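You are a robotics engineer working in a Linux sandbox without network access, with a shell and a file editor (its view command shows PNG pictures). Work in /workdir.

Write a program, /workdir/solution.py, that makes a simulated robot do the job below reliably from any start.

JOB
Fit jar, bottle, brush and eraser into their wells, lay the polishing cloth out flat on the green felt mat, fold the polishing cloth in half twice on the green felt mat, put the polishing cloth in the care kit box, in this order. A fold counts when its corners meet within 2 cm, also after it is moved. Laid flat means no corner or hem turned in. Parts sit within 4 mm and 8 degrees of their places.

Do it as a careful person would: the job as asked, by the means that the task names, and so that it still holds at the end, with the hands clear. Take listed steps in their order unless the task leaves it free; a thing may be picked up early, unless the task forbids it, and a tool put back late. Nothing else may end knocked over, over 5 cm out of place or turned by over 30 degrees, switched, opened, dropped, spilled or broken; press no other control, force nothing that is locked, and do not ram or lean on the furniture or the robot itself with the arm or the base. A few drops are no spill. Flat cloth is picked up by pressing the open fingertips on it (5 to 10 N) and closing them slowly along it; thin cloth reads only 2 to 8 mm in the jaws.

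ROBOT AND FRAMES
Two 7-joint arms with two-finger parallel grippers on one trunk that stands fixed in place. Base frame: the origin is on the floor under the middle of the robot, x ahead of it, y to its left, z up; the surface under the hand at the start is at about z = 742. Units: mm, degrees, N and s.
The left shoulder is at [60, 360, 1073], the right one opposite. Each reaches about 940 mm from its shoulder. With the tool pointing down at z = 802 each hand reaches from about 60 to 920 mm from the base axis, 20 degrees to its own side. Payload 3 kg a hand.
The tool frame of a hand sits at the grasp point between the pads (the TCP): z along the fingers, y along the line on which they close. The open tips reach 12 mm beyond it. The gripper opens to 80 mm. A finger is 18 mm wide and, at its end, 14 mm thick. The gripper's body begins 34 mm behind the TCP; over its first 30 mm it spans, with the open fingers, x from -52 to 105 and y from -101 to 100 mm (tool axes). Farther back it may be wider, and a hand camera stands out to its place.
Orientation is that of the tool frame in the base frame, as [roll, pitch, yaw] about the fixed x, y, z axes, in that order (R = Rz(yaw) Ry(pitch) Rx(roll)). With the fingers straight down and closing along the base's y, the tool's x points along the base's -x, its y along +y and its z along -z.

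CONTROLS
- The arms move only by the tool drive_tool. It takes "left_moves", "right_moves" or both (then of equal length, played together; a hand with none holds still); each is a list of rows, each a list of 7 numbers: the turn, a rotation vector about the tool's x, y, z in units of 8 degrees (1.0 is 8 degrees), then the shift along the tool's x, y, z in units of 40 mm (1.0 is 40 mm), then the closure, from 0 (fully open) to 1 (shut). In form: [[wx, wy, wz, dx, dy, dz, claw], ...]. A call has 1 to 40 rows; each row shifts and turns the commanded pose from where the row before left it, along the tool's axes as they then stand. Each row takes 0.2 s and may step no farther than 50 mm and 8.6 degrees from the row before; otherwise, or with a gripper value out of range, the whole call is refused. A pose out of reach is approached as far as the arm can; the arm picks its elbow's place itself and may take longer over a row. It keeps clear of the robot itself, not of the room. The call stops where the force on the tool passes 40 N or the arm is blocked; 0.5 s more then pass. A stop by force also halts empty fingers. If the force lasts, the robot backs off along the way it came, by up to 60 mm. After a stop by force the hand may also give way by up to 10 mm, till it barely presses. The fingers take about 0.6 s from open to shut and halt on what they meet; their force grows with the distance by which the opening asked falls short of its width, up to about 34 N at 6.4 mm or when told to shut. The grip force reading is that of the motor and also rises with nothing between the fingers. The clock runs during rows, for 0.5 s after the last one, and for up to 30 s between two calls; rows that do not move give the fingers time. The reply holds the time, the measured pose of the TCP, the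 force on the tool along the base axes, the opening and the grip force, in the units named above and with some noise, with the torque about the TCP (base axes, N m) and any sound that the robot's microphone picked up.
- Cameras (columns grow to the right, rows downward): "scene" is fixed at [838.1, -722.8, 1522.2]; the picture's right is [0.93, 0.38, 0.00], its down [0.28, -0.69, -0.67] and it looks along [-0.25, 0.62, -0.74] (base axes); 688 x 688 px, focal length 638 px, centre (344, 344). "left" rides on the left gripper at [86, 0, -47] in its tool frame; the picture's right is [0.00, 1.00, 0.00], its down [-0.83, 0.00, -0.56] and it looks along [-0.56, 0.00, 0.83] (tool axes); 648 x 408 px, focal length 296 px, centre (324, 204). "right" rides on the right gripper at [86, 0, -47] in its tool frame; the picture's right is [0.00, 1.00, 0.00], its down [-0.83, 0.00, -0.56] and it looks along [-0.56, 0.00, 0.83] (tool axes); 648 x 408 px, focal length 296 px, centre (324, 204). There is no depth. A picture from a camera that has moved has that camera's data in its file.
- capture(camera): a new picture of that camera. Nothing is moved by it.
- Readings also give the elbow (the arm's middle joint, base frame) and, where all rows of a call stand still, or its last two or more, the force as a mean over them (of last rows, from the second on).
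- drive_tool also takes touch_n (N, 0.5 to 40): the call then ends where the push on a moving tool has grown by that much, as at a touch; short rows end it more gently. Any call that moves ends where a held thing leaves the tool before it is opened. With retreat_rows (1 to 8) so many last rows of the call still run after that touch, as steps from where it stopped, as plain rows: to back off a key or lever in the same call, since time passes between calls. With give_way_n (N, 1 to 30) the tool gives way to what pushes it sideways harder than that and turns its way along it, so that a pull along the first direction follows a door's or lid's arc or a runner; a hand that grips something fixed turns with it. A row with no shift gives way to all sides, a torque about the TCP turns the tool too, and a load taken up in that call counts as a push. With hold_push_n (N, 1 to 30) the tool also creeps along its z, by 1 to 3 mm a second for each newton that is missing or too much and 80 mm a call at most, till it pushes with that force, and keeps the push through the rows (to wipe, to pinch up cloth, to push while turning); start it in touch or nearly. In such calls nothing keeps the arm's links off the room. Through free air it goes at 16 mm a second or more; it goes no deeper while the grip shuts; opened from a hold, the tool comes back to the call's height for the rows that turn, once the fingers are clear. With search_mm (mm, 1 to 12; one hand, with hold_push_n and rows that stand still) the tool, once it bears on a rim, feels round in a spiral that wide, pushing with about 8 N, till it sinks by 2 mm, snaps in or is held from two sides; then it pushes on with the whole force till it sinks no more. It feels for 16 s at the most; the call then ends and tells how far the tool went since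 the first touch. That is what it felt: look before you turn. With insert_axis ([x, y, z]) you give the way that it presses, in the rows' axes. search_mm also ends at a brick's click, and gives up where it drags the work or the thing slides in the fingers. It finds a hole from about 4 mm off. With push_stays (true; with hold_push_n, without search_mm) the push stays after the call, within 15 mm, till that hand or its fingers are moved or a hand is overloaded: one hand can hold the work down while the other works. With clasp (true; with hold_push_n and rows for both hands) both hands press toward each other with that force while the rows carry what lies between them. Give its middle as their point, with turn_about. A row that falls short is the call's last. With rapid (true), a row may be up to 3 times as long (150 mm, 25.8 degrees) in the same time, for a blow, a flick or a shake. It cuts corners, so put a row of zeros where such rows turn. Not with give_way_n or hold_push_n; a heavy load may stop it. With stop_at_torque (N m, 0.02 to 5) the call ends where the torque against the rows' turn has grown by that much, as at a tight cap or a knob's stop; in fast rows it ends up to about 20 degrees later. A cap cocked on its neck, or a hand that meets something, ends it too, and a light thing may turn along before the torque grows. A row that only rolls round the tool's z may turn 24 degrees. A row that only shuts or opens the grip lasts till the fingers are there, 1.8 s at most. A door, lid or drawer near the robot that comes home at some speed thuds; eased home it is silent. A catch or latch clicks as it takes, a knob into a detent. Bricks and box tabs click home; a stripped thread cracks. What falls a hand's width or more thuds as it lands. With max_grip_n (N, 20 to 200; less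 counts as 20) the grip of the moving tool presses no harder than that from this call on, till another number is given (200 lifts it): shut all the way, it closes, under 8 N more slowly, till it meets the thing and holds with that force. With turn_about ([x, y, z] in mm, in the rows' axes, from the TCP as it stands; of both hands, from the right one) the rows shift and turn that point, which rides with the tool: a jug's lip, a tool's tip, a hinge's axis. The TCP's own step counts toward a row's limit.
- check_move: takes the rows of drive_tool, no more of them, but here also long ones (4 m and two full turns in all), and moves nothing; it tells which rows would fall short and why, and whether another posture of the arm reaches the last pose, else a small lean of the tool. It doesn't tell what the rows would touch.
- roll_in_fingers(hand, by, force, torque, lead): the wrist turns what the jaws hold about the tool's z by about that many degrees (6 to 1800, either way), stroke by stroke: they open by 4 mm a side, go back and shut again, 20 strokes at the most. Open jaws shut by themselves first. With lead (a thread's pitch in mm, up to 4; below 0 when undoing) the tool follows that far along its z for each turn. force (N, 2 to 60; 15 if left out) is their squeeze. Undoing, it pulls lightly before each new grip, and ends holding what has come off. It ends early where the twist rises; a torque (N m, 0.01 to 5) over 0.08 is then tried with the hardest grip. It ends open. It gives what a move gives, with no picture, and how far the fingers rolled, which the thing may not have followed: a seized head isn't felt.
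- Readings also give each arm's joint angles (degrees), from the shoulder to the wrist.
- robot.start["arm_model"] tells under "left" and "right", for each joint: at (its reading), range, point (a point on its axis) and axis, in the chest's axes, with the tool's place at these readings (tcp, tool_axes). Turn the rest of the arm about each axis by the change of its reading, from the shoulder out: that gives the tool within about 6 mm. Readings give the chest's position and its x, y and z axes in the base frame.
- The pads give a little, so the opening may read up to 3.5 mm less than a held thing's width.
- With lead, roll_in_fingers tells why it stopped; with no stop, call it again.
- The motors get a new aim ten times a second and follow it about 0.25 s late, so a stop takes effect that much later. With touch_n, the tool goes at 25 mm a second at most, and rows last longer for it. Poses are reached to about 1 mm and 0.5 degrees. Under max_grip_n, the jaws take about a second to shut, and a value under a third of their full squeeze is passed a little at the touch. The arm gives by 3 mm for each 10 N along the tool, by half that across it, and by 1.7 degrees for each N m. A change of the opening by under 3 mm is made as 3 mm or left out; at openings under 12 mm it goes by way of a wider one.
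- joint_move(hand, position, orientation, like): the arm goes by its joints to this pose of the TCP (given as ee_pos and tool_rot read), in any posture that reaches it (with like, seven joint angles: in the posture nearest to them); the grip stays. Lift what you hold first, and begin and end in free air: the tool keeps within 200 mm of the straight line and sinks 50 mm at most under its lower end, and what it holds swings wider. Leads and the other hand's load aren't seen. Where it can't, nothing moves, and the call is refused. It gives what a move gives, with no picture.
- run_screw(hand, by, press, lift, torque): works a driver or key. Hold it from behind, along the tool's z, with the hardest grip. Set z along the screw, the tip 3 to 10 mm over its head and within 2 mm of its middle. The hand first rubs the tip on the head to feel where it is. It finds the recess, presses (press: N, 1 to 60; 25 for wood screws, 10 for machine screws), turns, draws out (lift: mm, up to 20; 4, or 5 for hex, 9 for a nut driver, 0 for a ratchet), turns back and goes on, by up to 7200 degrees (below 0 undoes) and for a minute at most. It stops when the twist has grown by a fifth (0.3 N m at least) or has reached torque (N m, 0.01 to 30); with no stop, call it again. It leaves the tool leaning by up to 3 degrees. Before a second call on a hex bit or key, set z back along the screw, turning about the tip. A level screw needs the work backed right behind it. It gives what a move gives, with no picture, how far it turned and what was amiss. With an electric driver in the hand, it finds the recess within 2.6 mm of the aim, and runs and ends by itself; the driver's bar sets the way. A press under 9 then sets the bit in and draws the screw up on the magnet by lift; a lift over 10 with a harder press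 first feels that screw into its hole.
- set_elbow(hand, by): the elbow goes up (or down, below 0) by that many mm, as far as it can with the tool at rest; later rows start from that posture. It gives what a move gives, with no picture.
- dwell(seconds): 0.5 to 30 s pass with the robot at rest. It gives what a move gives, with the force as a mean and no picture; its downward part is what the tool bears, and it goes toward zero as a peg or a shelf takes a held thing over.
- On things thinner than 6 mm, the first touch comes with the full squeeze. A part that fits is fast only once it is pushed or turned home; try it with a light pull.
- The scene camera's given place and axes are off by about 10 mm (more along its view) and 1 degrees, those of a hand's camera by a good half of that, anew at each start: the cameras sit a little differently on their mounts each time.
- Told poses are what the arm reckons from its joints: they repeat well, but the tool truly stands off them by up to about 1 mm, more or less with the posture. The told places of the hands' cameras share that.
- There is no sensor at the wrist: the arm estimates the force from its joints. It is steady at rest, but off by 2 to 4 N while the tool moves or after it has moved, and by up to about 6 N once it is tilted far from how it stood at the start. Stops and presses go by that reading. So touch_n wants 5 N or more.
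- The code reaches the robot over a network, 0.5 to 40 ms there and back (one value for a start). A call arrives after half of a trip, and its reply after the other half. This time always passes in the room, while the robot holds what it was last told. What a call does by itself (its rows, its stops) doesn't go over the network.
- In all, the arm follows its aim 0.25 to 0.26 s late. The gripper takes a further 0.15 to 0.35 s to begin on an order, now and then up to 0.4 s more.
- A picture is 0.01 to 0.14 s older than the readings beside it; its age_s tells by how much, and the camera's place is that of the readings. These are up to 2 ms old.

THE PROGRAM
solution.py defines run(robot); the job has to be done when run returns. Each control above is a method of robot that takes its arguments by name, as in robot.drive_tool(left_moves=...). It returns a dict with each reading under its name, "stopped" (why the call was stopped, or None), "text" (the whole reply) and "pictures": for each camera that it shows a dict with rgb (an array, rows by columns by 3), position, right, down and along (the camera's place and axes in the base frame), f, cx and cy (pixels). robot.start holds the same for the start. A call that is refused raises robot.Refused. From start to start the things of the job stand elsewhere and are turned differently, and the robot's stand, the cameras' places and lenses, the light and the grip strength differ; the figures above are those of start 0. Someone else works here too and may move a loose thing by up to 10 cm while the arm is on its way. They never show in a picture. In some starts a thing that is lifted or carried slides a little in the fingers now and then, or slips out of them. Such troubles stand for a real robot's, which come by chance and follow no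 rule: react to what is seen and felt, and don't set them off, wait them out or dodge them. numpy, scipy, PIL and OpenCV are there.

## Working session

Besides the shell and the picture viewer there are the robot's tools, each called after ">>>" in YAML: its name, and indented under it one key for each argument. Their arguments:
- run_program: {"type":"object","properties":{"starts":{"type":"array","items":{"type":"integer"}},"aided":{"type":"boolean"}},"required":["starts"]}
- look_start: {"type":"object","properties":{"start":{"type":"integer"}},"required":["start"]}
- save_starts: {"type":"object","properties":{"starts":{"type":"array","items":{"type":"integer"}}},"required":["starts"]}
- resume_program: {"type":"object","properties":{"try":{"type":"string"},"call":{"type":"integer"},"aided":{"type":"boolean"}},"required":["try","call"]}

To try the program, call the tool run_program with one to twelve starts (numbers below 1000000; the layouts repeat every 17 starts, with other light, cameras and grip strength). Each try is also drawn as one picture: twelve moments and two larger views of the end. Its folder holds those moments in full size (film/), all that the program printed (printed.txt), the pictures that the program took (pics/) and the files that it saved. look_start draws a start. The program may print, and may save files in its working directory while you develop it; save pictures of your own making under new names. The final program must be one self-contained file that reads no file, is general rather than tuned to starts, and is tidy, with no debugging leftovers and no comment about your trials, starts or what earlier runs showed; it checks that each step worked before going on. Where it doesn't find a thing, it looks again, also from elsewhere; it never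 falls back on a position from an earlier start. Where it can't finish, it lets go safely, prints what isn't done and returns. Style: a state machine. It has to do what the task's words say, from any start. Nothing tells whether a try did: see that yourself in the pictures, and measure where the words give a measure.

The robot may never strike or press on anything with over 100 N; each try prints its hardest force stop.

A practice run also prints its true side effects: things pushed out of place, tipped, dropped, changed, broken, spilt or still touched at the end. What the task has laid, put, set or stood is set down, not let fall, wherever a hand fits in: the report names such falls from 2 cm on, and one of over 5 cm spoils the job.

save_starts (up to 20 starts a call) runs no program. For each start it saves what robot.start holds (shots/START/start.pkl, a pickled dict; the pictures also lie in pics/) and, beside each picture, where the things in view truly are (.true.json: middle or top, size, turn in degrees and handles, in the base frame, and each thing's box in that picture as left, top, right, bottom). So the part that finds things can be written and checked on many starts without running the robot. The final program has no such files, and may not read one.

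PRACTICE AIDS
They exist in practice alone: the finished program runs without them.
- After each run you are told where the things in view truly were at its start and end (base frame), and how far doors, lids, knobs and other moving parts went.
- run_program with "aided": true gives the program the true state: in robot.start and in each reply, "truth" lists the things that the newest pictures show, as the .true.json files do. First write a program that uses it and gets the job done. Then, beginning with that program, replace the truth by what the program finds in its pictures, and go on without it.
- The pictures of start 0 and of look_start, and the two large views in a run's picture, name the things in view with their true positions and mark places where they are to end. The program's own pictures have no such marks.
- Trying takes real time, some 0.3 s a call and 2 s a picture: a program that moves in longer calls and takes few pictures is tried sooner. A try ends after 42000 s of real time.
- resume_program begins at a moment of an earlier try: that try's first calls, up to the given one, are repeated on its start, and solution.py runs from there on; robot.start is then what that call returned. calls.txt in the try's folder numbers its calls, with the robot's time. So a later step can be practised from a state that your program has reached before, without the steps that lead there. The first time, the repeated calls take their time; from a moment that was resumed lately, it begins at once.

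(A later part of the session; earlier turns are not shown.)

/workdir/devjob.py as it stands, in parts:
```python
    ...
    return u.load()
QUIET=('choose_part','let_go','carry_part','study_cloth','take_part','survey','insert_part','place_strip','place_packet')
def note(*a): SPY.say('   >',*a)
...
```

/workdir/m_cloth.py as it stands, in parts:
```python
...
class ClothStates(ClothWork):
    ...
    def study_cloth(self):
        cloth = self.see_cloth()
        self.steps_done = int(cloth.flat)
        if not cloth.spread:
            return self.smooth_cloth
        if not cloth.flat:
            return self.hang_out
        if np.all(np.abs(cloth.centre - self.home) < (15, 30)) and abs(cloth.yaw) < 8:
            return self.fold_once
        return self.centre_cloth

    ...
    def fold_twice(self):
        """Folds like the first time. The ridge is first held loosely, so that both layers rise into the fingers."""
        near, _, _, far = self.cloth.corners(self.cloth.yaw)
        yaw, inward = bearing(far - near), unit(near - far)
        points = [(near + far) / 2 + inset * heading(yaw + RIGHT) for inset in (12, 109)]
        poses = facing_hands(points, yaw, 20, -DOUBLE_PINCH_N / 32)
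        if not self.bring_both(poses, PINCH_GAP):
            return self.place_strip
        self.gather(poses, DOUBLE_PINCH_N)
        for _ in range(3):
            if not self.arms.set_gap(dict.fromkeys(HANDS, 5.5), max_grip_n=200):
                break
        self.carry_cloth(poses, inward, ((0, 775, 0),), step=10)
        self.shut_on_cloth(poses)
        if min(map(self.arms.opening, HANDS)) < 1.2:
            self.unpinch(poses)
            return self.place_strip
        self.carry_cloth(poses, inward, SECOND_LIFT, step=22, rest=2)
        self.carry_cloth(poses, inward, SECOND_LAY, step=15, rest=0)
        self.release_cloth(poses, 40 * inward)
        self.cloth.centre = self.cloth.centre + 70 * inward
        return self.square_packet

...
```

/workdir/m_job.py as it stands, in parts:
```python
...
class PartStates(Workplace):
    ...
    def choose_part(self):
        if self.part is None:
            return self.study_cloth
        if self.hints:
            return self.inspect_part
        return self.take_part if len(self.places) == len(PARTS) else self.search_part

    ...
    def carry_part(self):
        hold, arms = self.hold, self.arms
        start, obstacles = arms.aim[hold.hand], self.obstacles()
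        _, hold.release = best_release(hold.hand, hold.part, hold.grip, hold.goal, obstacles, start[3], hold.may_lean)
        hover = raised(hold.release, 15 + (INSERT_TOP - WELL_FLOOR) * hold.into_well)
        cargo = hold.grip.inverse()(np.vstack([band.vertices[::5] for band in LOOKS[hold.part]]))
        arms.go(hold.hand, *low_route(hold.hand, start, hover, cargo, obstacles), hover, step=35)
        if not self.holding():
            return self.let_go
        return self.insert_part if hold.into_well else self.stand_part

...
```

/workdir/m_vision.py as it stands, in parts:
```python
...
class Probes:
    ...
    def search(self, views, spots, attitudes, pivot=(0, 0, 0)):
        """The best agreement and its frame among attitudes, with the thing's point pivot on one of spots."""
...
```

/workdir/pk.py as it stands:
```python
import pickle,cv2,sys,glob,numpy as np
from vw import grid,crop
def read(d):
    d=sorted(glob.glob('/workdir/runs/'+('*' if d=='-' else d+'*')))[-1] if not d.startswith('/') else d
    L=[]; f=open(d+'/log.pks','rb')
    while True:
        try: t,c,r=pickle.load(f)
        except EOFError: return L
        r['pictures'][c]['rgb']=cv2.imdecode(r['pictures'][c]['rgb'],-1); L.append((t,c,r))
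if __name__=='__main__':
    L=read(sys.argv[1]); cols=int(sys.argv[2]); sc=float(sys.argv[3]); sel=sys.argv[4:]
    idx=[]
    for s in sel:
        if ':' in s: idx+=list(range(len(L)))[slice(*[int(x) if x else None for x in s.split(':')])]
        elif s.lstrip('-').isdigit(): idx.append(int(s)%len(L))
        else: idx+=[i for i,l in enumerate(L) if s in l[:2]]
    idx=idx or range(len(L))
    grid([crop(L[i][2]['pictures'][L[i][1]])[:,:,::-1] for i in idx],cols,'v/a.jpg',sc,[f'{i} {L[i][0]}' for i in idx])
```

```bash
cd /workdir && awk '/^RESUME=/{f=1} f' runs/094_start173/solution.py | sed -n '75,101p'; echo -----; grep -n "def place_packet" -A75 old_cloth7.txt; cat fs.py ov.py sk.py pt.py zz.py dry.py
```

```text
def show(self,tag,*hands):
    old=SPY.tag; SPY.tag=tag; SPY.known.pop('polishing cloth',None)
    for h in hands: self.look(h) if h in HANDS else self.robot.capture(camera=h)
    t=SPY.known.get('polishing cloth'); SPY.tag=old; hs=[h for h in hands if h in HANDS] or ['right']
    SPY.say('   @',tag,t and t[0],t and t[-1],'o',[self.arms.opening(h) for h in hs],self.arms.pose(hs[0])[:3].round().astype(int).tolist())
Job.show=show

ClothWork.home=property(lambda self: vec(self.mat.origin[0]-MAT_SIZE[0]/2+HALF+14,100))
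def place_strip(self):
    cloth=self.see_cloth()
    if not cloth.folded(1): return self.study_cloth
    self.steps_done=2
    goal=vec(self.home[0]-80,120)
    if np.all(np.abs(cloth.centre-goal)<(10,12)) and abs(cloth.yaw)<4: return self.fold_twice
    self.slide_cloth(vec(*cloth.centre,cloth.yaw),vec(*goal,0))
    return self.place_strip
ClothStates.place_strip=place_strip

import os
START=int((os.getcwd().split('start')[-1].split('/')[0] or 0) if 'start' in os.getcwd() else 0)
_apart=drawn_apart
def drawn_apart(poses):
    if poses['left'][3]>-135: return _apart(poses)
    return {'left':at_height(poses['left'],TRAVEL_Z)+vec(0,0,0,0,0,0),'right':at_height(poses['right'],TRAVEL_Z)+vec(-80,0,0,0,0,0)}
def sweep(self,poses,inward,first,last,rise=0):
    gaps=np.linspace(first,last,1+round(abs(last-first)/7))[1:]
-----
299:    def place_packet(self):
300-        """Slides the twice folded cloth to where the way into the box begins, with its closed corner near right."""
301-        cloth, start = self.see_cloth(MAT_Z + 6), self.tray((-5, 320, 0))[:2]
302-        if cloth.folded(1):
303-            return self.place_strip
304-        if not cloth.folded(2):
305-            raise GiveUp("the second fold is not neat")
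306-        self.steps_done = 3
307-        self.packet_turn += wrap(cloth.yaw - self.packet_turn, 90)
308-        if np.all(np.abs(cloth.centre - start) < (12, 30)) and abs(self.packet_turn) < 10:
309-            return self.take_packet
310-        self.packet_turn += self.slide_cloth(vec(*cloth.centre, self.packet_turn), vec(*start, 0))
311-        return self.place_packet
312-
313-    def take_packet(self):
314-        """Shuts the fingers across the corner where the two creases meet."""
315-        arms = self.arms
316-        _, tip, _, far = self.cloth.corners(self.cloth.yaw)
317-        pose = touching(vec(*tip + 18 * unit(far - tip), 0, bearing(far - tip), 0, 0))
318-        self.bring("right", at_height(pose, TRAVEL_Z))
319-        if not self.cloth_stayed("right", 10):
320-            return self.place_packet
321-        arms.go("right", raised(pose, 35), rest=0)
322-        self.work_fingers(self.bear_down({"right": pose}, 7), GATHERED_GAP)
323-        arms.go("right", raised(pose, -0.5), step=4)
324-        self.shut_on_cloth(["right"], 200)
325-        if self.holding_cloth(["right"]):
326-            return self.stow_packet
327-        arms.go("right", raised(pose, 50), gap=FULL_OPENING)
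328-        return self.place_packet
329-
330-    def stow_packet(self):
331-        """Draws the folded cloth over the box's wall. Its layers stay in line as long as it trails and never hangs."""
332-        arms = self.arms
333-        start = arms.aim["right"]
334-        tail, poses = start[:2] + TRAIL * heading(start[3]), [at_height(start, 785)]
335-        stops = [start[:2], *self.tray(np.insert(DRAW_PATH, 2, 0, axis=1))[:, :2]]
336-        for point in np.vstack([np.linspace(first, last, 2 + int(np.linalg.norm(last - first) / 14))[1:] for first, last in zip(stops, stops[1:])]):
337-            tail = point + TRAIL * unit(tail - point)
338-            pose = vec(*point, DRAW_Z, bearing(tail - point), -15, 0)
339-            poses.append(raised(pose, max(0.0, 10 - hand_clearance(pose, 0, self.obstacles()))))
340-        arms.go("right", *poses, step=16, rest=2)
341-        arms.set_gap({"right": 24})
342-        clear = arms.aim["right"] + vec(*-25 * heading(poses[-1][3]), 35, 0, 0, 0)
343-        arms.go("right", clear, raised(clear, 40), step=15)
344-        return self.check_packet
345-
346-    def check_packet(self):
347-        view = self.look_at(self.tray((-20, 0, 0)), 1000)
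348-        self.check_box(view)
349-        cloth = Silhouette([self.unscreened(view)], self.mat.origin, TRAY_FLOOR + 6)
350-        inside = np.abs(self.tray.inverse()(np.insert(cloth.rim, 2, 0, axis=1))[:, :2]) < np.array(TRAY_SIZE) / 2 + 15
351-        if not (cloth.folded(2) and inside.all()):
352-            raise GiveUp("the cloth does not lie neatly in the box")
353-        self.steps_done = 4
354-        return self.check_parts
355-
356-    def check_parts(self):
357-        """Sees, from as many sides as it takes, that every part still sits in its well."""
358-        doubtful = PARTS
359-        for turn in (0, 70, 140, -60):
360-            view = self.look_at(self.box((100, 0, 0)), 905, turn)
361-            self.check_box(view)
362-            doubtful = [part for part in doubtful if not self.sits_in_well(part, [view])]
363-            if not doubtful:
364-                break
365-        self.seated = [part for part in PARTS if part not in doubtful]
366-        return None
# python3 fs.py RUN: corners relative to c0 at each stage of fold 2 and after
import sys,glob,re,numpy as np
skip=sys.argv[2].split(',') if len(sys.argv)>2 else []
for d in sorted(glob.glob('/workdir/runs/'+sys.argv[1]+'*'),key=lambda d:int(d.split('start')[-1])):
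    print(d.split('start')[-1],*[l[l.find('VARIANT')+11:] for l in open(d+'/printed.txt').read().split('\n') if 'VARIANT' in l]); st=''; on=False; cur=None; last=None
    def out(tag,extra=''):
        C=cur; M=max(np.linalg.norm(a-b) for a in C for b in C)
        if tag not in skip: print('   %-7s c0 %d,%d |'%(tag,*C[0][:2]),' '.join('%d,%d,%d'%(*(p-C[0])[:2],p[2]-742) for p in C[1:]),'M%d'%M if M<200 else '',extra)
    for l in open(d+'/trace.txt'):
        if l.startswith('=='):
            if on and st in('take_packet','check_packet'): out(st[:5])
            st=l.split()[1]
            if st=='fold_twice': on=True; out('strip')
        m=re.match(r'\s+truth polishing cloth (\[\[.*\]\])(.*)',l)
        if m: cur=np.array(eval(m[1]))
        if on and l.startswith('   @ '): out(l.split()[1],l[l.find(' o '):].strip().split('] ')[0] if 'lift' in l else '')
        if on and l.startswith('#') and re.search('out of reach|passed its|blocked',l): print('      !',st,l[l.rfind('(row'):][:70] if 'reach' in l else l[20:130])
import sys,glob,re,numpy as np
for r in sys.argv[1:]:
  print('RUN',r)
  for d in sorted(glob.glob('/workdir/runs/'+r+'*'),key=lambda d:int(d.split('start')[-1])):
    try: T=open(d+'/trace.txt').read().split('\n')
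    except: continue
    v=[l[l.find('VARIANT')+8:] for l in open(d+'/printed.txt').read().split('\n') if 'VARIANT' in l][:1]
    st='';cur=None;out=[];on=False
    M=lambda: int(max(np.linalg.norm(a-b) for a in cur for b in cur))
    for l in T:
        if l.startswith('=='):
            new=l.split()[1]
            if new=='fold_twice': on=True; out.append('F')
            elif on and new in('take_packet','stow_packet','check_parts') : out.append('%s%d'%(new[0],M()))
            st=new
        m=re.match(r'\s+truth polishing cloth (\[\[.*\]\])(.*)',l)
        if m: cur=np.array(eval(m[1]))
        if on and l.startswith('   @ Dlift'): out.append(re.search(r' o (\[.*?\])',l)[1].replace(' ',''))
        if on and l.startswith('   @ after'): out.append('A%d'%M())
    if on: print('  ',d.split('start')[-1],(v[0][4:34] if v else ''),' '.join(out)[-90:],'end',M())
# python3 sk.py RUN...: T-B offsets of the strip in its own frame (along, outward) after fold 1 and after each slide
import sys,glob,re,numpy as np
for d in sorted(sum([glob.glob('/workdir/runs/'+r+'*') for r in sys.argv[1:]],[])):
    st='';cur=None;out=[];done=False
    for l in open(d+'/trace.txt'):
        if l.startswith('=='):
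            st=l.split()[1]
            if st=='fold_twice': break
        m=re.match(r'\s+truth polishing cloth (\[\[.*\]\])(.*)',l)
        if m: cur=np.array(eval(m[1]))[:,:2]; top=m[2].split()[-1]
        if st=='place_strip' and 'cloth share' in l:
            C=cur; cen=np.array(eval(re.search(r'\[\s*([-\d.]+)\s+([-\d.]+)\s*\]',l).expand(r'[\1,\2]')))
            pairs=[(0,3),(1,2)] if np.linalg.norm(C[0]-C[3])<100 else [(0,1),(3,2)]
            a=C[pairs[1][0]]-C[pairs[0][0]]; a=a/np.linalg.norm(a); o=np.array([-a[1],a[0]]); o*=np.sign(o@(C.mean(0)-cen))
            out.append(' '.join('%+.0f,%+.0f'%((C[j]-C[i])@a,(C[j]-C[i])@o) for i,j in pairs)+' top'+top[:3]+' '+str(pairs[0]))
    print(d[-12:],' | '.join(out))
# python3 pt.py COLS SCALE state tag:cam,tag:cam run run ...
import sys
from pk import read
from vw import grid
ims=[];lab=[]
for r in sys.argv[4:]:
    L=read(r)
    for w in sys.argv[3].split(','):
        t,c,*n=w.split(':'); m=[i for i,x in enumerate(L) if x[0]==t and x[1][0]==c]
        if not m: continue
        i=m[int(n[0]) if n else -1]; im=L[i][2]['pictures'][L[i][1]]['rgb'][:,:,::-1]
        if c=='s':
            import cv2; im=cv2.resize(im[180:490,60:552],(648,408))
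        ims.append(im); lab.append(f'{r} {i} {t}')
grid(ims,int(sys.argv[1]),'v/a.jpg',float(sys.argv[2]),lab)
# python3 zz.py COLS run:tag:cam:n ...   crops round the fingertips
import sys,cv2
from pk import read
from vw import grid
ims=[];lab=[];C={}
for w in sys.argv[2:]:
    r,t,c,n=w.split(':'); L=C.setdefault(r,None) or read(r); C[r]=L
    m=[i for i,x in enumerate(L) if x[0]==t and x[1][0]==c]; i=m[int(n)]
    im=L[i][2]['pictures'][L[i][1]]['rgb'][:,:,::-1][170:408,174:474]
    ims.append(cv2.resize(im,None,fx=1.7,fy=1.7,interpolation=cv2.INTER_CUBIC)); lab.append(f'{r[-3:]} {t} {c} {n}')
grid(ims,int(sys.argv[1]),'v/a.jpg',1,lab)
"""python3 dry.py RUN state [state...]: runs states of solution.py on a kinematic stand-in, with the cloth as the snapshot had it"""
import sys,glob,os,numpy as np,types
from scipy.spatial.transform import Rotation as R
os.makedirs('/tmp/dry_start9',exist_ok=True); os.chdir('/tmp/dry_start9')
G={'__name__':'solution'}; m=types.ModuleType('solution'); sys.modules['solution']=m; G=m.__dict__
exec(compile(open('/workdir/solution.py').read(),'solution.py','exec'),G)
class Fake:
    class Refused(Exception): pass
    def __init__(s): s.n=0
    def drive_tool(s,**k):
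        r=dict(s.start); s.n+=1; out=[]
        for h in('left','right'):
            rows=k.get(h+'_moves')
            if not rows: continue
            p=np.array(r[h+'_ee_pos']); A=R.from_euler('xyz',r[h+'_tool_rot'],degrees=True).as_matrix(); worst=999; low=999
            for row in rows:
                assert np.linalg.norm(row[:3])*8<=8.6 and np.linalg.norm(row[3:6])*40<=50,row
                p=p+A@row[3:6]*40; A=A@R.from_rotvec(np.array(row[:3])*8,degrees=True).as_matrix()
                pose=G['pose_from'](p,A,s.job.arms.aim[h][3]); worst=min(worst,G['reach_margin'](h,pose))
                low=min(low,G['clearance'](G['Frame'].of_tool(pose)(G['HAND_BODY']),s.job.obstacles()),G['Frame'].of_tool(pose)(G['HAND_BODY'])[:,2].min()-742)
            r[h+'_ee_pos']=p.tolist(); r[h+'_tool_rot']=R.from_matrix(A).as_euler('xyz',degrees=True).tolist(); r[h+'_opening']=max(4.4,80*(1-rows[-1][6]))
            out.append('%s %s o%.0f reach %.0f body %.0f'%(h[0],pose.round().astype(int).tolist(),r[h+'_opening'],worst,low))
        r['stopped']=None; r['text']=''; s.start=r; print(s.n,len(rows or k['left_moves']),*out); return r
f=Fake(); G['SPY']=types.SimpleNamespace(tag='',say=print,known={})
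def snap(name): return G['unpick'](open(sorted(glob.glob('/workdir/runs/%s*/snap_*_%s.pkl'%(sys.argv[1],name)))[-1],'rb'),f)[1]
for a in sys.argv[2:]:
    state,src,mv=(a+'::').split(':')[:3]; d=snap(src or state); f.start=d['arms'].reading; P=f.start.setdefault('pictures',{}); P.setdefault('scene',{'f':638.3})
    if mv:
        t,x,y=map(float,mv.split(',')); c=d['cloth']; M=G['turned'](t)[:2,:2]
        c.rim=(c.rim-c.centre)@M.T+(x,y); c.points=(c.points-c.centre)@M.T+(x,y); c.centre=np.array([x,y])
    job=G['Job'].__new__(G['Job']); job.__dict__.update(d); f.job=job
    job.see_cloth=lambda *a: job.cloth; job.cloth_stayed=lambda *a: True; job.show=lambda *a: print('   ',a); job.look=lambda h: None
    print('==',state,job.cloth.centre,job.cloth.yaw)
    try: print('->',getattr(job,state)())
    except G['GiveUp'] as e: print('GiveUp',e)
```

```bash
cd /workdir && grep -l "meet the other" runs/09[3-9]*/trace.txt | head -30; for d in runs/094*; do grep -H -B1 "meet the other" $d/trace.txt | cut -c1-420; done | head -30; python3 fs.py 094 Dgath,open
```

```text
runs/093_start166/trace.txt
runs/094_start175/trace.txt
runs/098_start125/trace.txt
runs/099_start225/trace.txt
runs/094_start175/trace.txt-     truth care kit box [656, -270, 755]
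runs/094_start175/trace.txt:#238 t=308.7 real 2 n=6   | l [643.7, -13.9, 801.5] [-176.6, 11.2, -0.3] F[0.4, 1.1, -0.3] o56.1 g0 | r [530.1, -18.6, 786.2] [176.6, 20.0, 179.5] F[-0.6, -0.7, 0.2] o55.9 g0 left hand out of reach, approached as far as the arm can: row 5 (row 5: the arm would meet the other arm; short by 15.0 mm and 0.0 degrees)
runs/094_start175/trace.txt:#239 t=309.9 real 1 n=3   | l [644.5, -14.4, 786.1] [-176.6, 11.2, -0.3] F[0.6, 1.1, 0.1] o56.1 g0 | r [528.8, -19.2, 770.1] [176.6, 20.0, 179.4] F[0.3, -0.1, 0.4] o55.9 g0 left hand out of reach, approached as far as the arm can: row 2 (row 2: the arm would meet the other arm; short by 12.0 mm and 0.0 degrees)
173  top 845 right force 8
   strip   c0 649,267 | 9,-299,2 9,-294,3 6,8,1  
   Dlift   c0 651,264 | 5,-248,35 4,-248,41 6,8,1  o [6.5, 6.1
   over    c0 651,264 | 4,-37,9 3,-38,14 6,8,1 M47 
   risen   c0 651,266 | 2,2,13 2,8,4 6,8,2 M13 
   after   c0 646,297 | 0,2,12 1,7,4 4,8,2 M12 
   take_   c0 646,297 | 0,2,12 1,7,4 4,8,2 M12 
   check   c0 545,-240 | 26,16,13 0,-12,9 -5,-11,7 M41 
174  top 862 right force 10
   strip   c0 653,267 | 4,-300,2 7,-292,3 2,11,2  
   Dlift   c0 652,263 | -32,-295,1 5,-252,52 2,11,1  o [15.1, 3.5
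   over    c0 652,263 | -113,-104,16 5,-39,26 1,11,2 M162 
   risen   c0 652,263 | -112,-106,15 4,2,20 1,11,2 M163 
   after   c0 650,286 | -118,-78,7 7,5,6 1,11,2 M150 
   take_   c0 650,286 | -118,-78,7 7,5,6 1,11,2 M150 
   check   c0 531,-311 | 110,-94,13 3,-3,9 -2,-8,7 M144 
175  top 845 right force 10
   strip   c0 651,269 | 6,-301,2 7,-299,3 8,6,3  
      ! fold_twice (row 5: the arm would meet the other arm; short by 15.0 mm and 0.0 deg
      ! fold_twice (row 2: the arm would meet the other arm; short by 12.0 mm and 0.0 deg
   Dlift   c0 650,268 | 5,-250,34 8,-251,40 7,6,3  o [7.0, 3.5
   over    c0 647,269 | 9,-41,10 12,-42,15 6,7,2 M51 
   risen   c0 647,269 | -1,-12,24 9,9,4 6,7,3 M30 
   after   c0 650,290 | 0,0,9 10,8,4 6,6,3 M13 
   take_   c0 650,290 | 0,0,9 10,8,4 6,6,3 M13 
   check   c0 540,-211 | 16,-2,13 6,-2,8 4,-4,7 M18 
176  top 862 right force 8
   strip   c0 651,270 | 7,-301,2 9,-298,3 5,5,2  
   Dlift   c0 650,268 | -1,-250,35 7,-252,39 5,5,2  o [5.1, 3.5
   over    c0 647,266 | 3,-38,12 11,-39,15 5,1,8 M42 
   risen   c0 647,267 | 1,-6,20 13,12,4 5,4,3 M26 
   after   c0 644,281 | 4,3,13 13,12,4 6,4,3 M17 
   take_   c0 644,281 | 4,3,13 13,12,4 6,4,3 M17 
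   check   c0 541,-313 | 2,-2,16 -7,-1,8 2,-7,7 M12 
177  top 845 right force 8
   strip   c0 653,265 | 4,-300,2 6,-293,3 1,10,1  
   Dlift   c0 654,262 | 1,-247,35 3,-247,41 3,9,1  o [6.2, 13.9
   over    c0 654,262 | 1,-33,10 2,-33,15 3,9,2 M43 
   risen   c0 654,263 | 0,7,13 2,14,4 3,10,2 M14 
   after   c0 655,284 | 1,8,14 3,13,4 2,9,2 M15 
   take_   c0 655,284 | 1,8,14 3,13,4 2,9,2 M15 
   check   c0 535,-303 | -1,-6,15 -6,-6,8 -2,-6,7 M11 
178
179  top 845 right force 10
   strip   c0 653,269 | 4,-299,2 6,-297,3 3,5,2  
   Dlift   c0 656,265 | 0,-246,34 1,-247,39 3,5,2  o [6.1, 2.6
   over    c0 656,266 | 1,-38,10 2,-39,14 3,5,2 M45 
   risen   c0 655,268 | -5,-2,16 2,5,14 3,5,2 M17 
   after   c0 657,286 | -1,1,11 2,8,4 3,5,3 M10 
   take_   c0 657,286 | -1,1,11 2,8,4 3,5,3 M10 
   check   c0 530,-357 | 8,-7,14 0,-7,8 0,-5,7 M13 
180  top 862 right force 8
   strip   c0 657,267 | -5,-301,3 5,-293,3 -3,10,2  
   Dlift   c0 654,263 | -31,-298,1 -2,-246,55 -2,10,1  o [2.6, 3.8
   over    c0 655,263 | -129,-79,44 -3,-32,30 -2,9,1 M160 
   risen   c0 656,262 | -135,-88,36 3,5,3 -2,10,1 M169 
   after   c0 652,285 | -125,-110,20 1,15,2 -3,10,1 M178 
   take_   c0 652,285 | -125,-110,20 1,15,2 -3,10,1 M178 
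   check   c0 529,-273 | 28,4,11 3,-3,7 3,-8,7 M28 
181  top 845 right force 8
   strip   c0 651,266 | 7,-299,2 9,-294,3 6,9,2  
   Dlift   c0 653,262 | -16,-299,1 3,-252,62 6,9,1  o [14.6, 3.2
   over    c0 653,262 | -86,-139,23 3,-39,36 6,9,1 M175 
   risen   c0 653,262 | -90,-133,24 7,6,4 6,9,2 M172 
   after   c0 654,290 | -117,-106,12 7,7,3 6,9,2 M168 
   take_   c0 654,290 | -117,-106,12 7,7,3 6,9,2 M168 
   check   c0 534,-212 | 132,-94,30 0,-9,8 -2,-8,7 M163 
182  top 862 right force 10
   strip   c0 653,267 | 4,-299,2 6,-293,3 1,10,2  
   Dlift   c0 649,264 | -12,-262,30 5,-247,69 2,9,1  o [2.7, 3.4
   over    c0 648,265 | -11,-52,7 6,-36,44 1,8,2 M61 
   risen   c0 647,266 | -5,16,24 5,41,1 2,7,2 M41 
   after   c0 649,285 | 0,35,17 10,40,1 1,7,2 M41 
   take_   c0 649,285 | 0,35,17 10,40,1 1,7,2 M41 
   check   c0 560,-289 | -31,-7,21 -39,-2,5 -2,-9,6 M39 
183  top 845 right force 10
   strip   c0 701,267 | 8,-299,3 10,-295,3 3,8,2  
   Dlift   c0 701,264 | 2,-248,34 -1,-248,41 4,7,1  o [6.1, 3.5
   over    c0 703,262 | 0,-35,14 -2,-35,21 4,6,2 M45 
   risen   c0 703,263 | -11,12,14 6,25,1 4,5,2 M25 
   after   c0 701,282 | -6,16,10 6,26,1 5,6,2 M26 
   take_   c0 701,282 | -6,16,10 6,26,1 5,6,2 M26 
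   check   c0 603,-246 | -11,-10,14 -22,-6,5 2,-6,7 M24 
184  top 862 right force 8
   strip   c0 655,268 | 2,-300,2 5,-295,3 -1,7,3  
   Dlift   c0 658,265 | -6,-247,35 -2,-248,41 -1,7,2  o [5.8, 3.4
   over    c0 656,269 | -4,-40,9 0,-41,15 -2,6,2 M48 
   risen   c0 655,270 | -8,19,10 -1,36,1 -1,6,2 M36 
   after   c0 657,281 | -7,30,5 2,36,1 -1,5,2 M36 
   take_   c0 657,281 | -7,30,5 2,36,1 -1,5,2 M36 
   check   c0 568,-336 | -31,-15,7 -35,-8,5 -3,-8,7 M35 
```

```bash
cd /workdir && cat > st.py <<'E'
# python3 st.py RUN...: states run in each try, compact
import sys,glob,re
from itertools import groupby
AB={'smooth_cloth':'sm','centre_cloth':'ce','fold_once':'F1','fold_twice':'F2','free_corner':'CORNER','hang_out':'HANG','place_strip':'ps','place_packet':'pp','take_packet':'tp','stow_packet':'st','check_packet':'ck','check_parts':'cp','inspect_part':'insp','search_part':'SEARCH','stand_part':'stand','take_part':'t','insert_part':'i','square_packet':'sq'}
for r in sys.argv[1:]:
  for d in sorted(glob.glob('/workdir/runs/'+r+'*'),key=lambda d:int(d.split('start')[-1])):
    try: S=[l.split()[1] for l in open(d+'/trace.txt') if l.startswith('==')]
    except: continue
    S=[AB.get(s,s) for s in S if s not in('choose_part','let_go','carry_part','study_cloth','survey')]
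    P=open(d+'/printed.txt').read(); m=re.search(r'Stopped: (.*)',P); n=re.search(r'Not done: (.*)',P)
    k=next((i for i,s in enumerate(S) if s in('sm','ce','F1')),len(S))
    print(d.split('/')[-1].replace('start',''),'t%d i%d'%(S[:k].count('t'),S[:k].count('i')),' '.join(s+(str(c) if c>1 else '') for s,c in((s,len(list(g))) for s,g in groupby(S[k:]))),'|',m[1][:50] if m else '', n[1][:30] if n and not m else '')
E
python3 st.py 086 087 088 089 090 091 092 093 094 095 096 097 098 099 | cut -c1-150
```

```text
087_126 t0 i0  |  lay the cloth flat, fold it on
088_137 t5 i4 sm2 ce F1 ps2 F2 pp2 tp st ck cp |  fit the jar.
088_138 t4 i4 sm2 ce F1 ps2 F2 pp2 tp st ck cp |  
088_139 t4 i5 sm2 ce F1 ps2 F2 pp2 tp st ck cp |  
088_140 t4 i4 sm2 ce F1 ps2 F2 pp2 tp st ck cp |  
088_141 t4 i7 sm2 ce F1 ps2 F2 pp2 tp st ck cp |  
088_142 t4 i5 sm2 ce F1 ps2 F2 pp2 tp pp tp st ck | the cloth does not lie neatly in the box. 
088_143 t4 i6 sm2 ce F1 ps2 F2 pp2 tp st ck cp |  
088_144 t6 i7 sm2 ce F1 ps2 F2 pp2 tp st ck cp |  
088_145 t4 i4 sm2 ce F1 ps2 F2 pp2 tp st ck cp |  
088_146 t5 i6 sm2 ce F1 ps2 F2 pp2 tp st ck cp |  
088_147 t5 i4 sm2 ce F1 ps2 F2 ps2 F2 pp2 tp st ck cp |  
088_148 t4 i4 sm2 ce F1 ps2 F2 pp2 tp st ck cp |  
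089_0 t0 i0  |  fit the jar, fit the bottle, f
090_0 t0 i0  |  fit the jar, fit the bottle, f
091_0 t0 i0  |  fit the jar, fit the bottle, f
092_149 t4 i4 sm2 ce F1 ps F2 |  fold it a second time, put it 
092_150 t4 i4 sm2 ce F1 ps2 F2 |  fold it a second time, put it 
092_151 t4 i5 sm2 ce F1 ps F2 |  fold it a second time, put it 
092_152 t4 i4 sm2 ce F1 ps2 F2 |  fold it a second time, put it 
092_153 t5 i5 sm2 ce F1 ps F2 |  fold it a second time, put it 
092_154 t5 i4 sm2 ce F1 ps2 F2 |  fold it a second time, put it 
092_155 t4 i4 sm2 ce F1 ps2 F2 |  fold it a second time, put it 
092_156 t4 i4 sm2 ce F1 ps2 F2 |  fold it a second time, put it 
092_157 t3 i1  | no hand can take the bottle. 
092_158 t4 i10 sm2 ce F1 ps F2 |  fold it a second time, put it 
092_159 t4 i8 sm2 ce F1 ps2 F2 |  fold it a second time, put it 
092_160 t5 i5 sm2 ce F1 ps2 F2 |  fold it a second time, put it 
093_161 t7 i2  | no hand can take the brush. 
093_162 t4 i5 sm2 ce F1 ps2 F2 |  fold it a second time, put it 
093_163 t4 i4 sm2 ce F1 ps2 F2 |  fold it a second time, put it 
093_164 t4 i4 sm2 ce F1 ps2 F2 |  fold it a second time, put it 
093_165 t5 i4 sm2 ce F1 ps2 F2 |  fold it a second time, put it 
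093_166 t4 i4 sm2 ce F1 ps F2 |  fold it a second time, put it 
093_167 t0 i0  | survey does not succeed. 
093_168 t5 i4 sm2 ce F1 ps F2 |  fold it a second time, put it 
093_169 t5 i4 sm2 ce F1 ps2 F2 |  fold it a second time, put it 
093_170 t10 i6 sm2 ce F1 ps F2 |  fold it a second time, put it 
093_171 t6 i4 sm2 ce F1 ps2 F2 | row 1 steps farther than a row can; nothing moved. 
093_172 t4 i4 sm2 ce F1 ps2 F2 |  fold it a second time, put it 
094_173 t5 i4 sm2 ce F1 ps2 F2 pp tp st ck cp |  
094_174 t5 i4 sm2 ce F1 ps2 F2 pp tp st ck cp |  
094_175 t5 i6 sm2 ce F1 ps2 F2 pp tp st ck cp |  
094_176 t4 i5 sm2 ce F1 ps2 F2 pp tp st ck cp |  fit the jar.
094_177 t4 i4 sm2 ce F1 ps2 F2 pp tp st ck cp |  
094_178 t5 i4 sm2 CORNER2 sm2 CORNER sm7 | study_cloth does not succeed. 
094_179 t4 i4 sm2 ce F1 ps2 F2 pp tp st ck cp |  
094_180 t4 i4 sm2 ce F1 ps2 F2 pp tp st ck cp |  
094_181 t5 i5 sm2 ce F1 ps2 F2 pp tp st ck cp |  
094_182 t4 i4 sm2 ce F1 ps2 F2 pp tp st ck cp |  
094_183 t4 i4 sm2 ce F1 ps2 F2 pp tp st ck cp |  
094_184 t4 i4 sm2 ce F1 ps2 F2 pp tp st ck cp |  
095_185 t4 i8 sm2 ce F1 ps sm6 CORNER sm CORNER sm ce | study_cloth does not succeed. 
095_186 t5 i4 sm2 ce F1 ps F2 pp tp st ck cp |  
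095_187 t6 i5 sm2 ce F1 ps F2 pp tp st ck cp |  
095_188 t5 i4 sm2 ce F1 ps F2 pp tp st ck cp |  
095_189 t4 i4 sm2 ce F1 ps sm10 | study_cloth does not succeed. 
095_190 t5 i3  | no hand can take the eraser. 
095_191 t4 i4 sm2 ce F1 ps F2 pp | the second fold is not neat. 
095_192 t9 i8 sm2 ce F1 ps F2 pp tp st ck | the cloth does not lie neatly in the box. 
095_193 t4 i4 sm2 ce F1 ps sm4 CORNER sm ce CORNER sm CORNER sm | study_cloth does not succeed. 
095_194 t5 i8 sm2 ce F1 ps F2 pp tp st ck cp |  
095_195 t5 i4 sm2 ce F1 ps F2 pp | the second fold is not neat. 
095_196 t5 i5 sm2 ce F1 ps F2 pp tp st ck cp |  
096_197 t4 i4 sm2 ce F1 ps F2 ps F2 ps F2 pp tp st ck cp |  
096_198 t4 i5 sm2 ce F1 ps F2 pp tp st ck cp |  
096_199 t5 i4 sm2 ce F1 ps F2 ps F2 ps F2 ps F2 ps F2 pp tp st ck cp |  
096_200 t4 i5 sm2 ce F1 ps F2 ps F2 pp tp st ck cp |  
096_201 t4 i4 sm2 ce F1 ps F2 pp tp st ck cp |  
096_202 t5 i5 sm2 ce F1 ps F2 ps F2 pp tp st ck cp |  
096_203 t4 i5 sm2 ce F1 ps F2 ps F2 pp tp st ck cp |  
096_204 t5 i4 sm2 ce F1 ps F2 ps F2 pp tp st ck cp |  
096_205 t6 i4 sm2 ce F1 ps F2 pp tp st ck cp |  
096_206 t5 i4 sm2 ce F1 ps F2 ps F2 ps F2 ps F2 pp tp st ck cp |  
096_207 t4 i4 sm2 ce F1 ps F2 pp tp st ck cp |  
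096_208 t7 i4 sm2 ce F1 ps F2 ps F2 pp tp st ck cp |  
097_209 t4 i8 sm2 ce F1 ps2 F2 square_test pp take_side ck |  
097_210 t4 i4 sm2 ce F1 ps2 F2 ps F2 ps sm7 ce F1 ps2 F2 ps F2 square_test pp tp st ck |  
097_211 t4 i5 sm2 ce F1 ps2 F2 ps2 F2 ps2 F2 square_test pp take_side ck |  
097_212 t4 i4 sm2 ce F1 ps2 F2 square_test pp tp st ck |  
097_213 t4 i4 sm2 ce F1 ps2 F2 ps F2 ps F2 ps2 F2 ps2 F2 square_test pp take_side ck |  
097_214 t4 i5 sm2 ce F1 ps2 F2 ps F2 ps2 F2 ps sm10 | study_cloth does not succeed. 
097_215 t5 i5 sm2 ce F1 ps2 F2 ps2 F2 ps sm10 | study_cloth does not succeed. 
097_216 t4 i5 sm2 ce F1 ps2 F2 ps2 F2 ps2 F2 ps2 F2 square_test pp tp st ck |  
097_217 t5 i4 sm2 ce F1 ps2 F2 square_test pp take_side ck |  
097_218 t6 i5 sm2 ce F1 ps2 F2 ps F2 ps2 F2 ps F2 ps F2 ps2 F2 ps sm10 | study_cloth does not succeed. 
097_219 t4 i4 sm2 ce F1 ps2 F2 ps F2 ps2 F2 square_test pp take_side ck |  
097_220 t5 i4 sm2 CORNER sm ce F1 ps2 F2 square_test pp tp st ck |  
098_109 t4 i4 sm2 ce F1 ps2 F2 ps sm10 | study_cloth does not succeed. 
098_111 t5 i4 sm2 ce F1 ps2 F2 ps F2 ps sm10 | study_cloth does not succeed. 
098_112 t4 i4 sm2 ce F1 ps2 F2 ps sm10 | study_cloth does not succeed. 
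098_117 t4 i4 sm2 ce F1 ps2 F2 ps2 F2 ps F2 |  put it in the box.
098_119 t5 i4 sm2 ce F1 ps2 F2 ps sm10 | study_cloth does not succeed. 
098_124 t5 i4 sm2 ce F1 ps2 F2 ps3 F2 ps sm10 | study_cloth does not succeed. 
098_125 t5 i5 sm2 ce F1 ps2 F2 ps2 F2 ps2 F2 |  put it in the box.
098_127 t4 i4 sm3 CORNER sm2 CORNER sm2 CORNER sm3 CORNER | study_cloth does not succeed. 
098_212 t4 i4 sm2 ce F1 ps2 F2 ps2 F2 ps sm10 | study_cloth does not succeed. 
098_213 t5 i4 sm2 ce F1 ps2 F2 ps sm10 | study_cloth does not succeed. 
098_216 t4 i4 sm2 ce F1 ps2 F2 ps F2 ps sm10 | study_cloth does not succeed. 
098_220 t5 i4 sm2 ce F1 ps2 F2 ps F2 ps2 F2 |  put it in the box.
099_221 t5 i4 sm2 ce F1 HANG sm10 | study_cloth does not succeed. 
099_222 t5 i3 sm2 ce F1 ps2 F2 sq tp st ck cp |  
099_223 t4 i4 sm2 ce F1 HANG sm2 HANG sm2 HANG sm ce F1 ps sm | study_cloth does not succeed. 
099_224 t5 i4 sm2 ce F1 ps2 F2 sq tp st ck | the cloth was not found. 
099_225 t6 i8 sm2 ce F1 HANG sm5 ce F1 ps2 F2 sq | the second fold is not neat. 
099_226 t4 i9 sm2 ce F1 ps2 F2 sq tp st ck cp |  
099_227 t5 i9 sm2 ce F1 HANG sm10 | study_cloth does not succeed. 
099_228 t4 i4 sm2 ce F1 ps2 F2 sq tp st ck cp |  
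099_229 t5 i5 sm2 ce F1 HANG sm2 ce F1 ps2 F2 sq tp st ck | the cloth was not found. 
099_230 t4 i4 sm2 ce F1 ps2 F2 sq | the second fold is not neat. 
099_231 t6 i5  | no hand can take the eraser. 
099_232 t4 i4 sm2 ce F1 ps sm10 | study_cloth does not succeed. 
```

```bash
cd /workdir && cat sk2.py; cat > sk3.py <<'E'
# flat shape before fold 1 against the strip's offsets
import sys,glob,re,numpy as np
rows=[]
for d in sorted(sum([glob.glob('/workdir/runs/'+r+'*') for r in sys.argv[1:]],[])):
    st='';cur=None;flat=None;seq=[]
    try: f=open(d+'/trace.txt')
    except: continue
    for l in f:
        if l.startswith('=='):
            st=l.split()[1]; seq.append(st)
            if st=='fold_once': flat=cur.copy()
        m=re.match(r'\s+truth polishing cloth (\[\[.*\]\])(.*)',l)
        if m: cur=np.array(eval(m[1]))[:,:2]
        if st=='place_strip' and 'cloth share' in l and flat is not None:
            C=cur;F=flat
            if np.linalg.norm(C[0]-C[3])>60: break
            a=C[0]-C[1]; a=a/np.linalg.norm(a); o=np.array([a[1],-a[0]])
            L=F[[0,3]].mean(0);R=F[[1,2]].mean(0); u=(L-R)/np.linalg.norm(L-R); v=np.array([u[1],-u[0]])
            r=[(F[3]-F[0])@u,(F[2]-F[1])@u,(F[3]-F[0])@v,(F[2]-F[1])@v,(C[3]-C[0])@a,(C[2]-C[1])@a,(C[3]-C[0])@o,(C[2]-C[1])@o]
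            rows.append(r); print(d[-12:],'flat dy L,R %+.0f %+.0f len %.0f %.0f | strip along L,R %+.0f %+.0f out %+.0f %+.0f'%tuple(r),'sm',seq.count('smooth_cloth'),'HANG' if 'hang_out' in seq else ''); break
R=np.array(rows); print(R.mean(0).round(1),R.std(0).round(1)); print(np.corrcoef(R.T)[:4,4:].round(2))
E
python3 sk3.py 088 092 093 094 096 097 099 | cut -c1-120 | awk 'NR%2==0 || NR>74'
```

```text
import sys,glob,re,numpy as np
for d in sorted(sum([glob.glob('/workdir/runs/'+r+'*') for r in sys.argv[1:]],[])):
    cur=None
    for l in open(d+'/trace.txt'):
        if l.startswith('== fold_once'): break
        m=re.match(r'\s+truth polishing cloth (\[\[.*\]\])(.*)',l)
        if m: cur=np.array(eval(m[1]))[:,:2]
        if 'cloth share' in l: seen=l
    C=cur; a=(C[1]-C[0]+C[2]-C[3]); a=a/np.linalg.norm(a)
    n=np.linalg.norm
    print(d[-12:],C.tolist(),'shear %.1f %.1f'%((C[3]-C[0])@a,(C[2]-C[1])@a),[round(n(C[i]-C[j])) for i,j in((0,1),(1,2),(2,3),(3,0),(0,2),(1,3))],re.search(r'\[\[.*?\]\]',seen)[0])
088_start138 flat dy L,R +14 +7 len 293 304 | strip along L,R +6 +2 out +5 +3 sm 2 
088_start140 flat dy L,R +14 +8 len 293 303 | strip along L,R +3 +2 out +7 +2 sm 2 
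088_start142 flat dy L,R +16 +11 len 293 305 | strip along L,R +3 +3 out +5 +1 sm 2 
088_start144 flat dy L,R +17 +10 len 292 304 | strip along L,R +4 +3 out +7 +1 sm 2 
088_start146 flat dy L,R +17 +11 len 292 302 | strip along L,R +5 +4 out +6 +3 sm 2 
088_start148 flat dy L,R +16 +9 len 291 305 | strip along L,R +9 +4 out +1 +3 sm 2 
092_start150 flat dy L,R +16 -2 len 300 309 | strip along L,R +1 -3 out +5 +1 sm 2 
092_start152 flat dy L,R +16 +12 len 293 305 | strip along L,R +5 +4 out +6 +2 sm 2 
092_start154 flat dy L,R +17 +12 len 290 303 | strip along L,R +5 +4 out +7 +1 sm 2 
092_start156 flat dy L,R +16 +11 len 291 303 | strip along L,R +5 +3 out +6 +2 sm 2 
092_start159 flat dy L,R +12 +10 len 293 306 | strip along L,R +8 +4 out +1 +2 sm 2 
093_start162 flat dy L,R +13 +7 len 301 304 | strip along L,R +7 +6 out +2 +7 sm 2 
093_start164 flat dy L,R +16 +11 len 291 304 | strip along L,R +6 +4 out +6 +2 sm 2 
093_start166 flat dy L,R +16 +10 len 291 305 | strip along L,R +12 +7 out +4 +3 sm 2 
093_start169 flat dy L,R +16 +14 len 291 306 | strip along L,R +7 +5 out +5 +2 sm 2 
093_start171 flat dy L,R +17 +12 len 290 304 | strip along L,R +8 +5 out +5 +2 sm 2 
094_start173 flat dy L,R +19 +14 len 291 303 | strip along L,R +7 +5 out +6 +1 sm 2 
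094_start175 flat dy L,R +17 +9 len 294 303 | strip along L,R +4 +2 out +9 +1 sm 2 
094_start177 flat dy L,R +16 +13 len 291 304 | strip along L,R +10 +6 out +2 +2 sm 2 
094_start180 flat dy L,R +10 +3 len 299 305 | strip along L,R +10 +7 out -3 +10 sm 2 
094_start182 flat dy L,R +14 +11 len 292 303 | strip along L,R +9 +6 out +2 +3 sm 2 
094_start184 flat dy L,R +16 +8 len 299 303 | strip along L,R +6 +4 out -1 +4 sm 2 
096_start198 flat dy L,R +17 +11 len 291 303 | strip along L,R +10 +7 out +2 +2 sm 2 
096_start200 flat dy L,R +17 +10 len 291 304 | strip along L,R +11 +6 out +3 +4 sm 2 
096_start202 flat dy L,R +16 +12 len 293 304 | strip along L,R +8 +6 out +4 +3 sm 2 
096_start204 flat dy L,R +16 +9 len 294 305 | strip along L,R +3 +2 out +6 +2 sm 2 
096_start206 flat dy L,R +16 +10 len 290 304 | strip along L,R +5 +4 out +5 +2 sm 2 
096_start208 flat dy L,R +16 +9 len 292 302 | strip along L,R +7 +4 out +4 +3 sm 2 
097_start210 flat dy L,R +14 +10 len 293 304 | strip along L,R +6 +3 out +5 +1 sm 2 
097_start212 flat dy L,R +16 +10 len 292 304 | strip along L,R +7 +4 out +4 +3 sm 2 
097_start214 flat dy L,R +14 +8 len 293 303 | strip along L,R +4 +1 out +2 +2 sm 2 
097_start216 flat dy L,R +15 +7 len 294 304 | strip along L,R +5 +2 out +6 +1 sm 2 
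097_start218 flat dy L,R +16 +11 len 291 305 | strip along L,R +11 +6 out +3 +2 sm 2 
097_start220 flat dy L,R +16 -12 len 301 303 | strip along L,R +2 -3 out +3 +6 sm 3 
099_start224 flat dy L,R +16 +12 len 290 303 | strip along L,R +6 +4 out +5 +2 sm 2 
099_start226 flat dy L,R +15 +9 len 292 304 | strip along L,R +8 +3 out +5 +2 sm 2 
099_start229 flat dy L,R +1 +1 len 296 309 | strip along L,R +0 +1 out +0 +2 sm 4 HANG
099_start230 flat dy L,R +16 +10 len 290 304 | strip along L,R +5 +3 out +8 +2 sm 2 
099_start232 flat dy L,R +16 +11 len 291 304 | strip along L,R -11 -12 out +6 -43 sm 2 
[ 15.8   9.7 291.9 304.1   6.3   3.8   4.4   1.8] [2.1 3.5 4.  1.4 3.2 2.6 2.3 5.3]
[[ 0.16  0.11  0.37 -0.07]
 [ 0.28  0.42  0.23 -0.13]
 [ 0.04 -0.08  0.04  0.11]
 [-0.21 -0.17 -0.3   0.01]]
```

```bash
cd /workdir && for s in 094_start173 094_start180 099_start229 099_start225 092_start150; do echo $s; awk '/^== (smooth|centre|fold_once|hang_out|place_strip)/{print "   ",$2} /truth polishing/{t=$0} /cloth share/{print t; } /^== fold_twice/{exit}' runs/$s/trace.txt | cut -c1-150 | sed 's/truth polishing cloth//'; done
```

```text
094_start173
      [[614, 352, 744], [546, 240, 743], [833, 219, 743], [892, 317, 747]] 0.38 774.0
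    smooth_cloth
      [[563, 140, 744], [502, -48, 743], [782, -87, 743], [848, 83, 743]] 0.72 765.0
    smooth_cloth
      [[551, 417, 744], [522, 119, 743], [822, 108, 743], [842, 413, 743]] 0.99 752.0
    centre_cloth
      [[518, 246, 744], [511, -54, 743], [814, -41, 743], [809, 264, 743]] 1.0 751.0
    fold_once
    place_strip
      [[661, 252, 743], [666, -50, 744], [667, -45, 745], [667, 259, 744]] 0.51 762.0
    place_strip
      [[649, 267, 743], [658, -32, 744], [658, -27, 745], [655, 275, 743]] 0.51 762.0
094_start180
      [[623, 332, 744], [550, 220, 743], [834, 187, 743], [899, 280, 749]] 0.39 774.0
    smooth_cloth
      [[559, 92, 744], [498, -100, 743], [781, -131, 743], [847, 33, 743]] 0.73 766.0
    smooth_cloth
      [[549, 370, 744], [505, 76, 743], [804, 36, 743], [848, 340, 743]] 1.0 753.0
    centre_cloth
      [[517, 254, 744], [510, -46, 743], [815, -47, 743], [816, 260, 743]] 1.0 746.0
    fold_once
    place_strip
      [[667, 254, 743], [662, -50, 745], [672, -43, 745], [664, 264, 743]] 0.52 763.0
    place_strip
      [[657, 267, 743], [652, -34, 745], [662, -26, 745], [654, 277, 744]] 0.53 763.0
099_start229
      [[663, 399, 744], [617, 274, 743], [902, 307, 743], [945, 412, 750]] 0.39 774.0
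    smooth_cloth
      [[632, 150, 744], [566, -33, 743], [843, -84, 743], [916, 77, 743]] 0.73 766.0
    smooth_cloth
      [[607, 416, 744], [585, 117, 743], [887, 109, 743], [900, 416, 743]] 0.99 753.0
    centre_cloth
      [[571, 177, 744], [564, -123, 743], [869, -114, 743], [863, 192, 743]] 1.0 749.0
    fold_once
    hang_out
      [[553, 176, 743], [591, -124, 743], [827, -122, 743], [825, 185, 743]] 0.88 763.0
    smooth_cloth
      [[566, 408, 743], [562, 101, 743], [817, 75, 743], [864, 379, 745]] 0.94 763.0
    smooth_cloth
      [[580, 305, 743], [521, 6, 741], [825, -46, 743], [871, 257, 744]] 1.0 752.0
    centre_cloth
      [[569, 191, 743], [557, -115, 743], [866, -120, 743], [865, 187, 744]] 1.0 750.0
    fold_once
    place_strip
      [[723, 190, 743], [720, -119, 744], [722, -118, 745], [723, 190, 745]] 0.53 762.0
    place_strip
      [[561, 99, 743], [870, 95, 744], [868, 98, 745], [561, 99, 746]] 0.52 762.0
099_start225
      [[593, 294, 744], [530, 177, 743], [818, 170, 743], [873, 269, 750]] 0.38 774.0
    smooth_cloth
      [[561, 42, 744], [503, -153, 743], [788, -180, 743], [849, -12, 743]] 0.73 766.0
    smooth_cloth
      [[550, 304, 744], [518, 8, 743], [818, -18, 743], [849, 287, 743]] 1.0 753.0
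    centre_cloth
      [[517, 151, 744], [512, -149, 743], [816, -145, 743], [813, 162, 743]] 1.0 752.0
    fold_once
    hang_out
      [[537, 149, 743], [513, -150, 743], [796, -126, 743], [779, 150, 743]] 0.84 769.0
    smooth_cloth
      [[546, 296, 743], [492, 2, 743], [797, -7, 743], [796, 300, 747]] 0.93 762.0
    smooth_cloth
      [[564, 150, 743], [495, -137, 743], [802, -179, 743], [824, 127, 746]] 0.96 758.0
    smooth_cloth
      [[549, 294, 743], [521, -3, 743], [827, -1, 743], [817, 303, 746]] 0.97 759.0
    smooth_cloth
      [[505, 90, 743], [507, -211, 743], [815, -173, 743], [768, 129, 746]] 0.97 761.0
    smooth_cloth
      [[521, 300, 743], [495, 1, 743], [803, 8, 743], [786, 315, 746]] 0.97 760.0
    centre_cloth
      [[533, 153, 743], [506, -146, 743], [815, -140, 743], [798, 167, 746]] 0.97 761.0
    fold_once
    place_strip
      [[655, 162, 743], [670, -146, 744], [672, -144, 745], [653, 162, 748]] 0.52 762.0
    place_strip
      [[513, 75, 743], [821, 68, 744], [819, 70, 745], [513, 72, 748]] 0.51 762.0
092_start150
      [[587, 227, 744], [517, 114, 743], [805, 93, 743], [864, 192, 750]] 0.39 774.0
    smooth_cloth
      [[559, -9, 744], [502, -202, 743], [787, -189, 743], [846, -54, 743]] 0.73 766.0
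    smooth_cloth
      [[550, 259, 744], [497, -32, 743], [797, -86, 743], [849, 219, 743]] 1.0 751.0
    centre_cloth
      [[515, 248, 744], [501, -43, 743], [810, -55, 743], [815, 255, 743]] 1.0 748.0
    fold_once
    place_strip
      [[664, 256, 743], [660, -48, 744], [661, -51, 745], [669, 257, 745]] 0.52 762.0
    place_strip
      [[657, 268, 743], [664, -34, 744], [665, -37, 745], [661, 271, 745]] 0.52 762.0
```

```bash
cd /workdir && python3 pt.py 3 1 study_cloth:l:1,study_cloth:l:-1,study_cloth:r:0,study_cloth:r:-1,fold_once:l:0,place_strip:l:0 094_start173 2>&1 | tail -3
```

```text
(no output)
```

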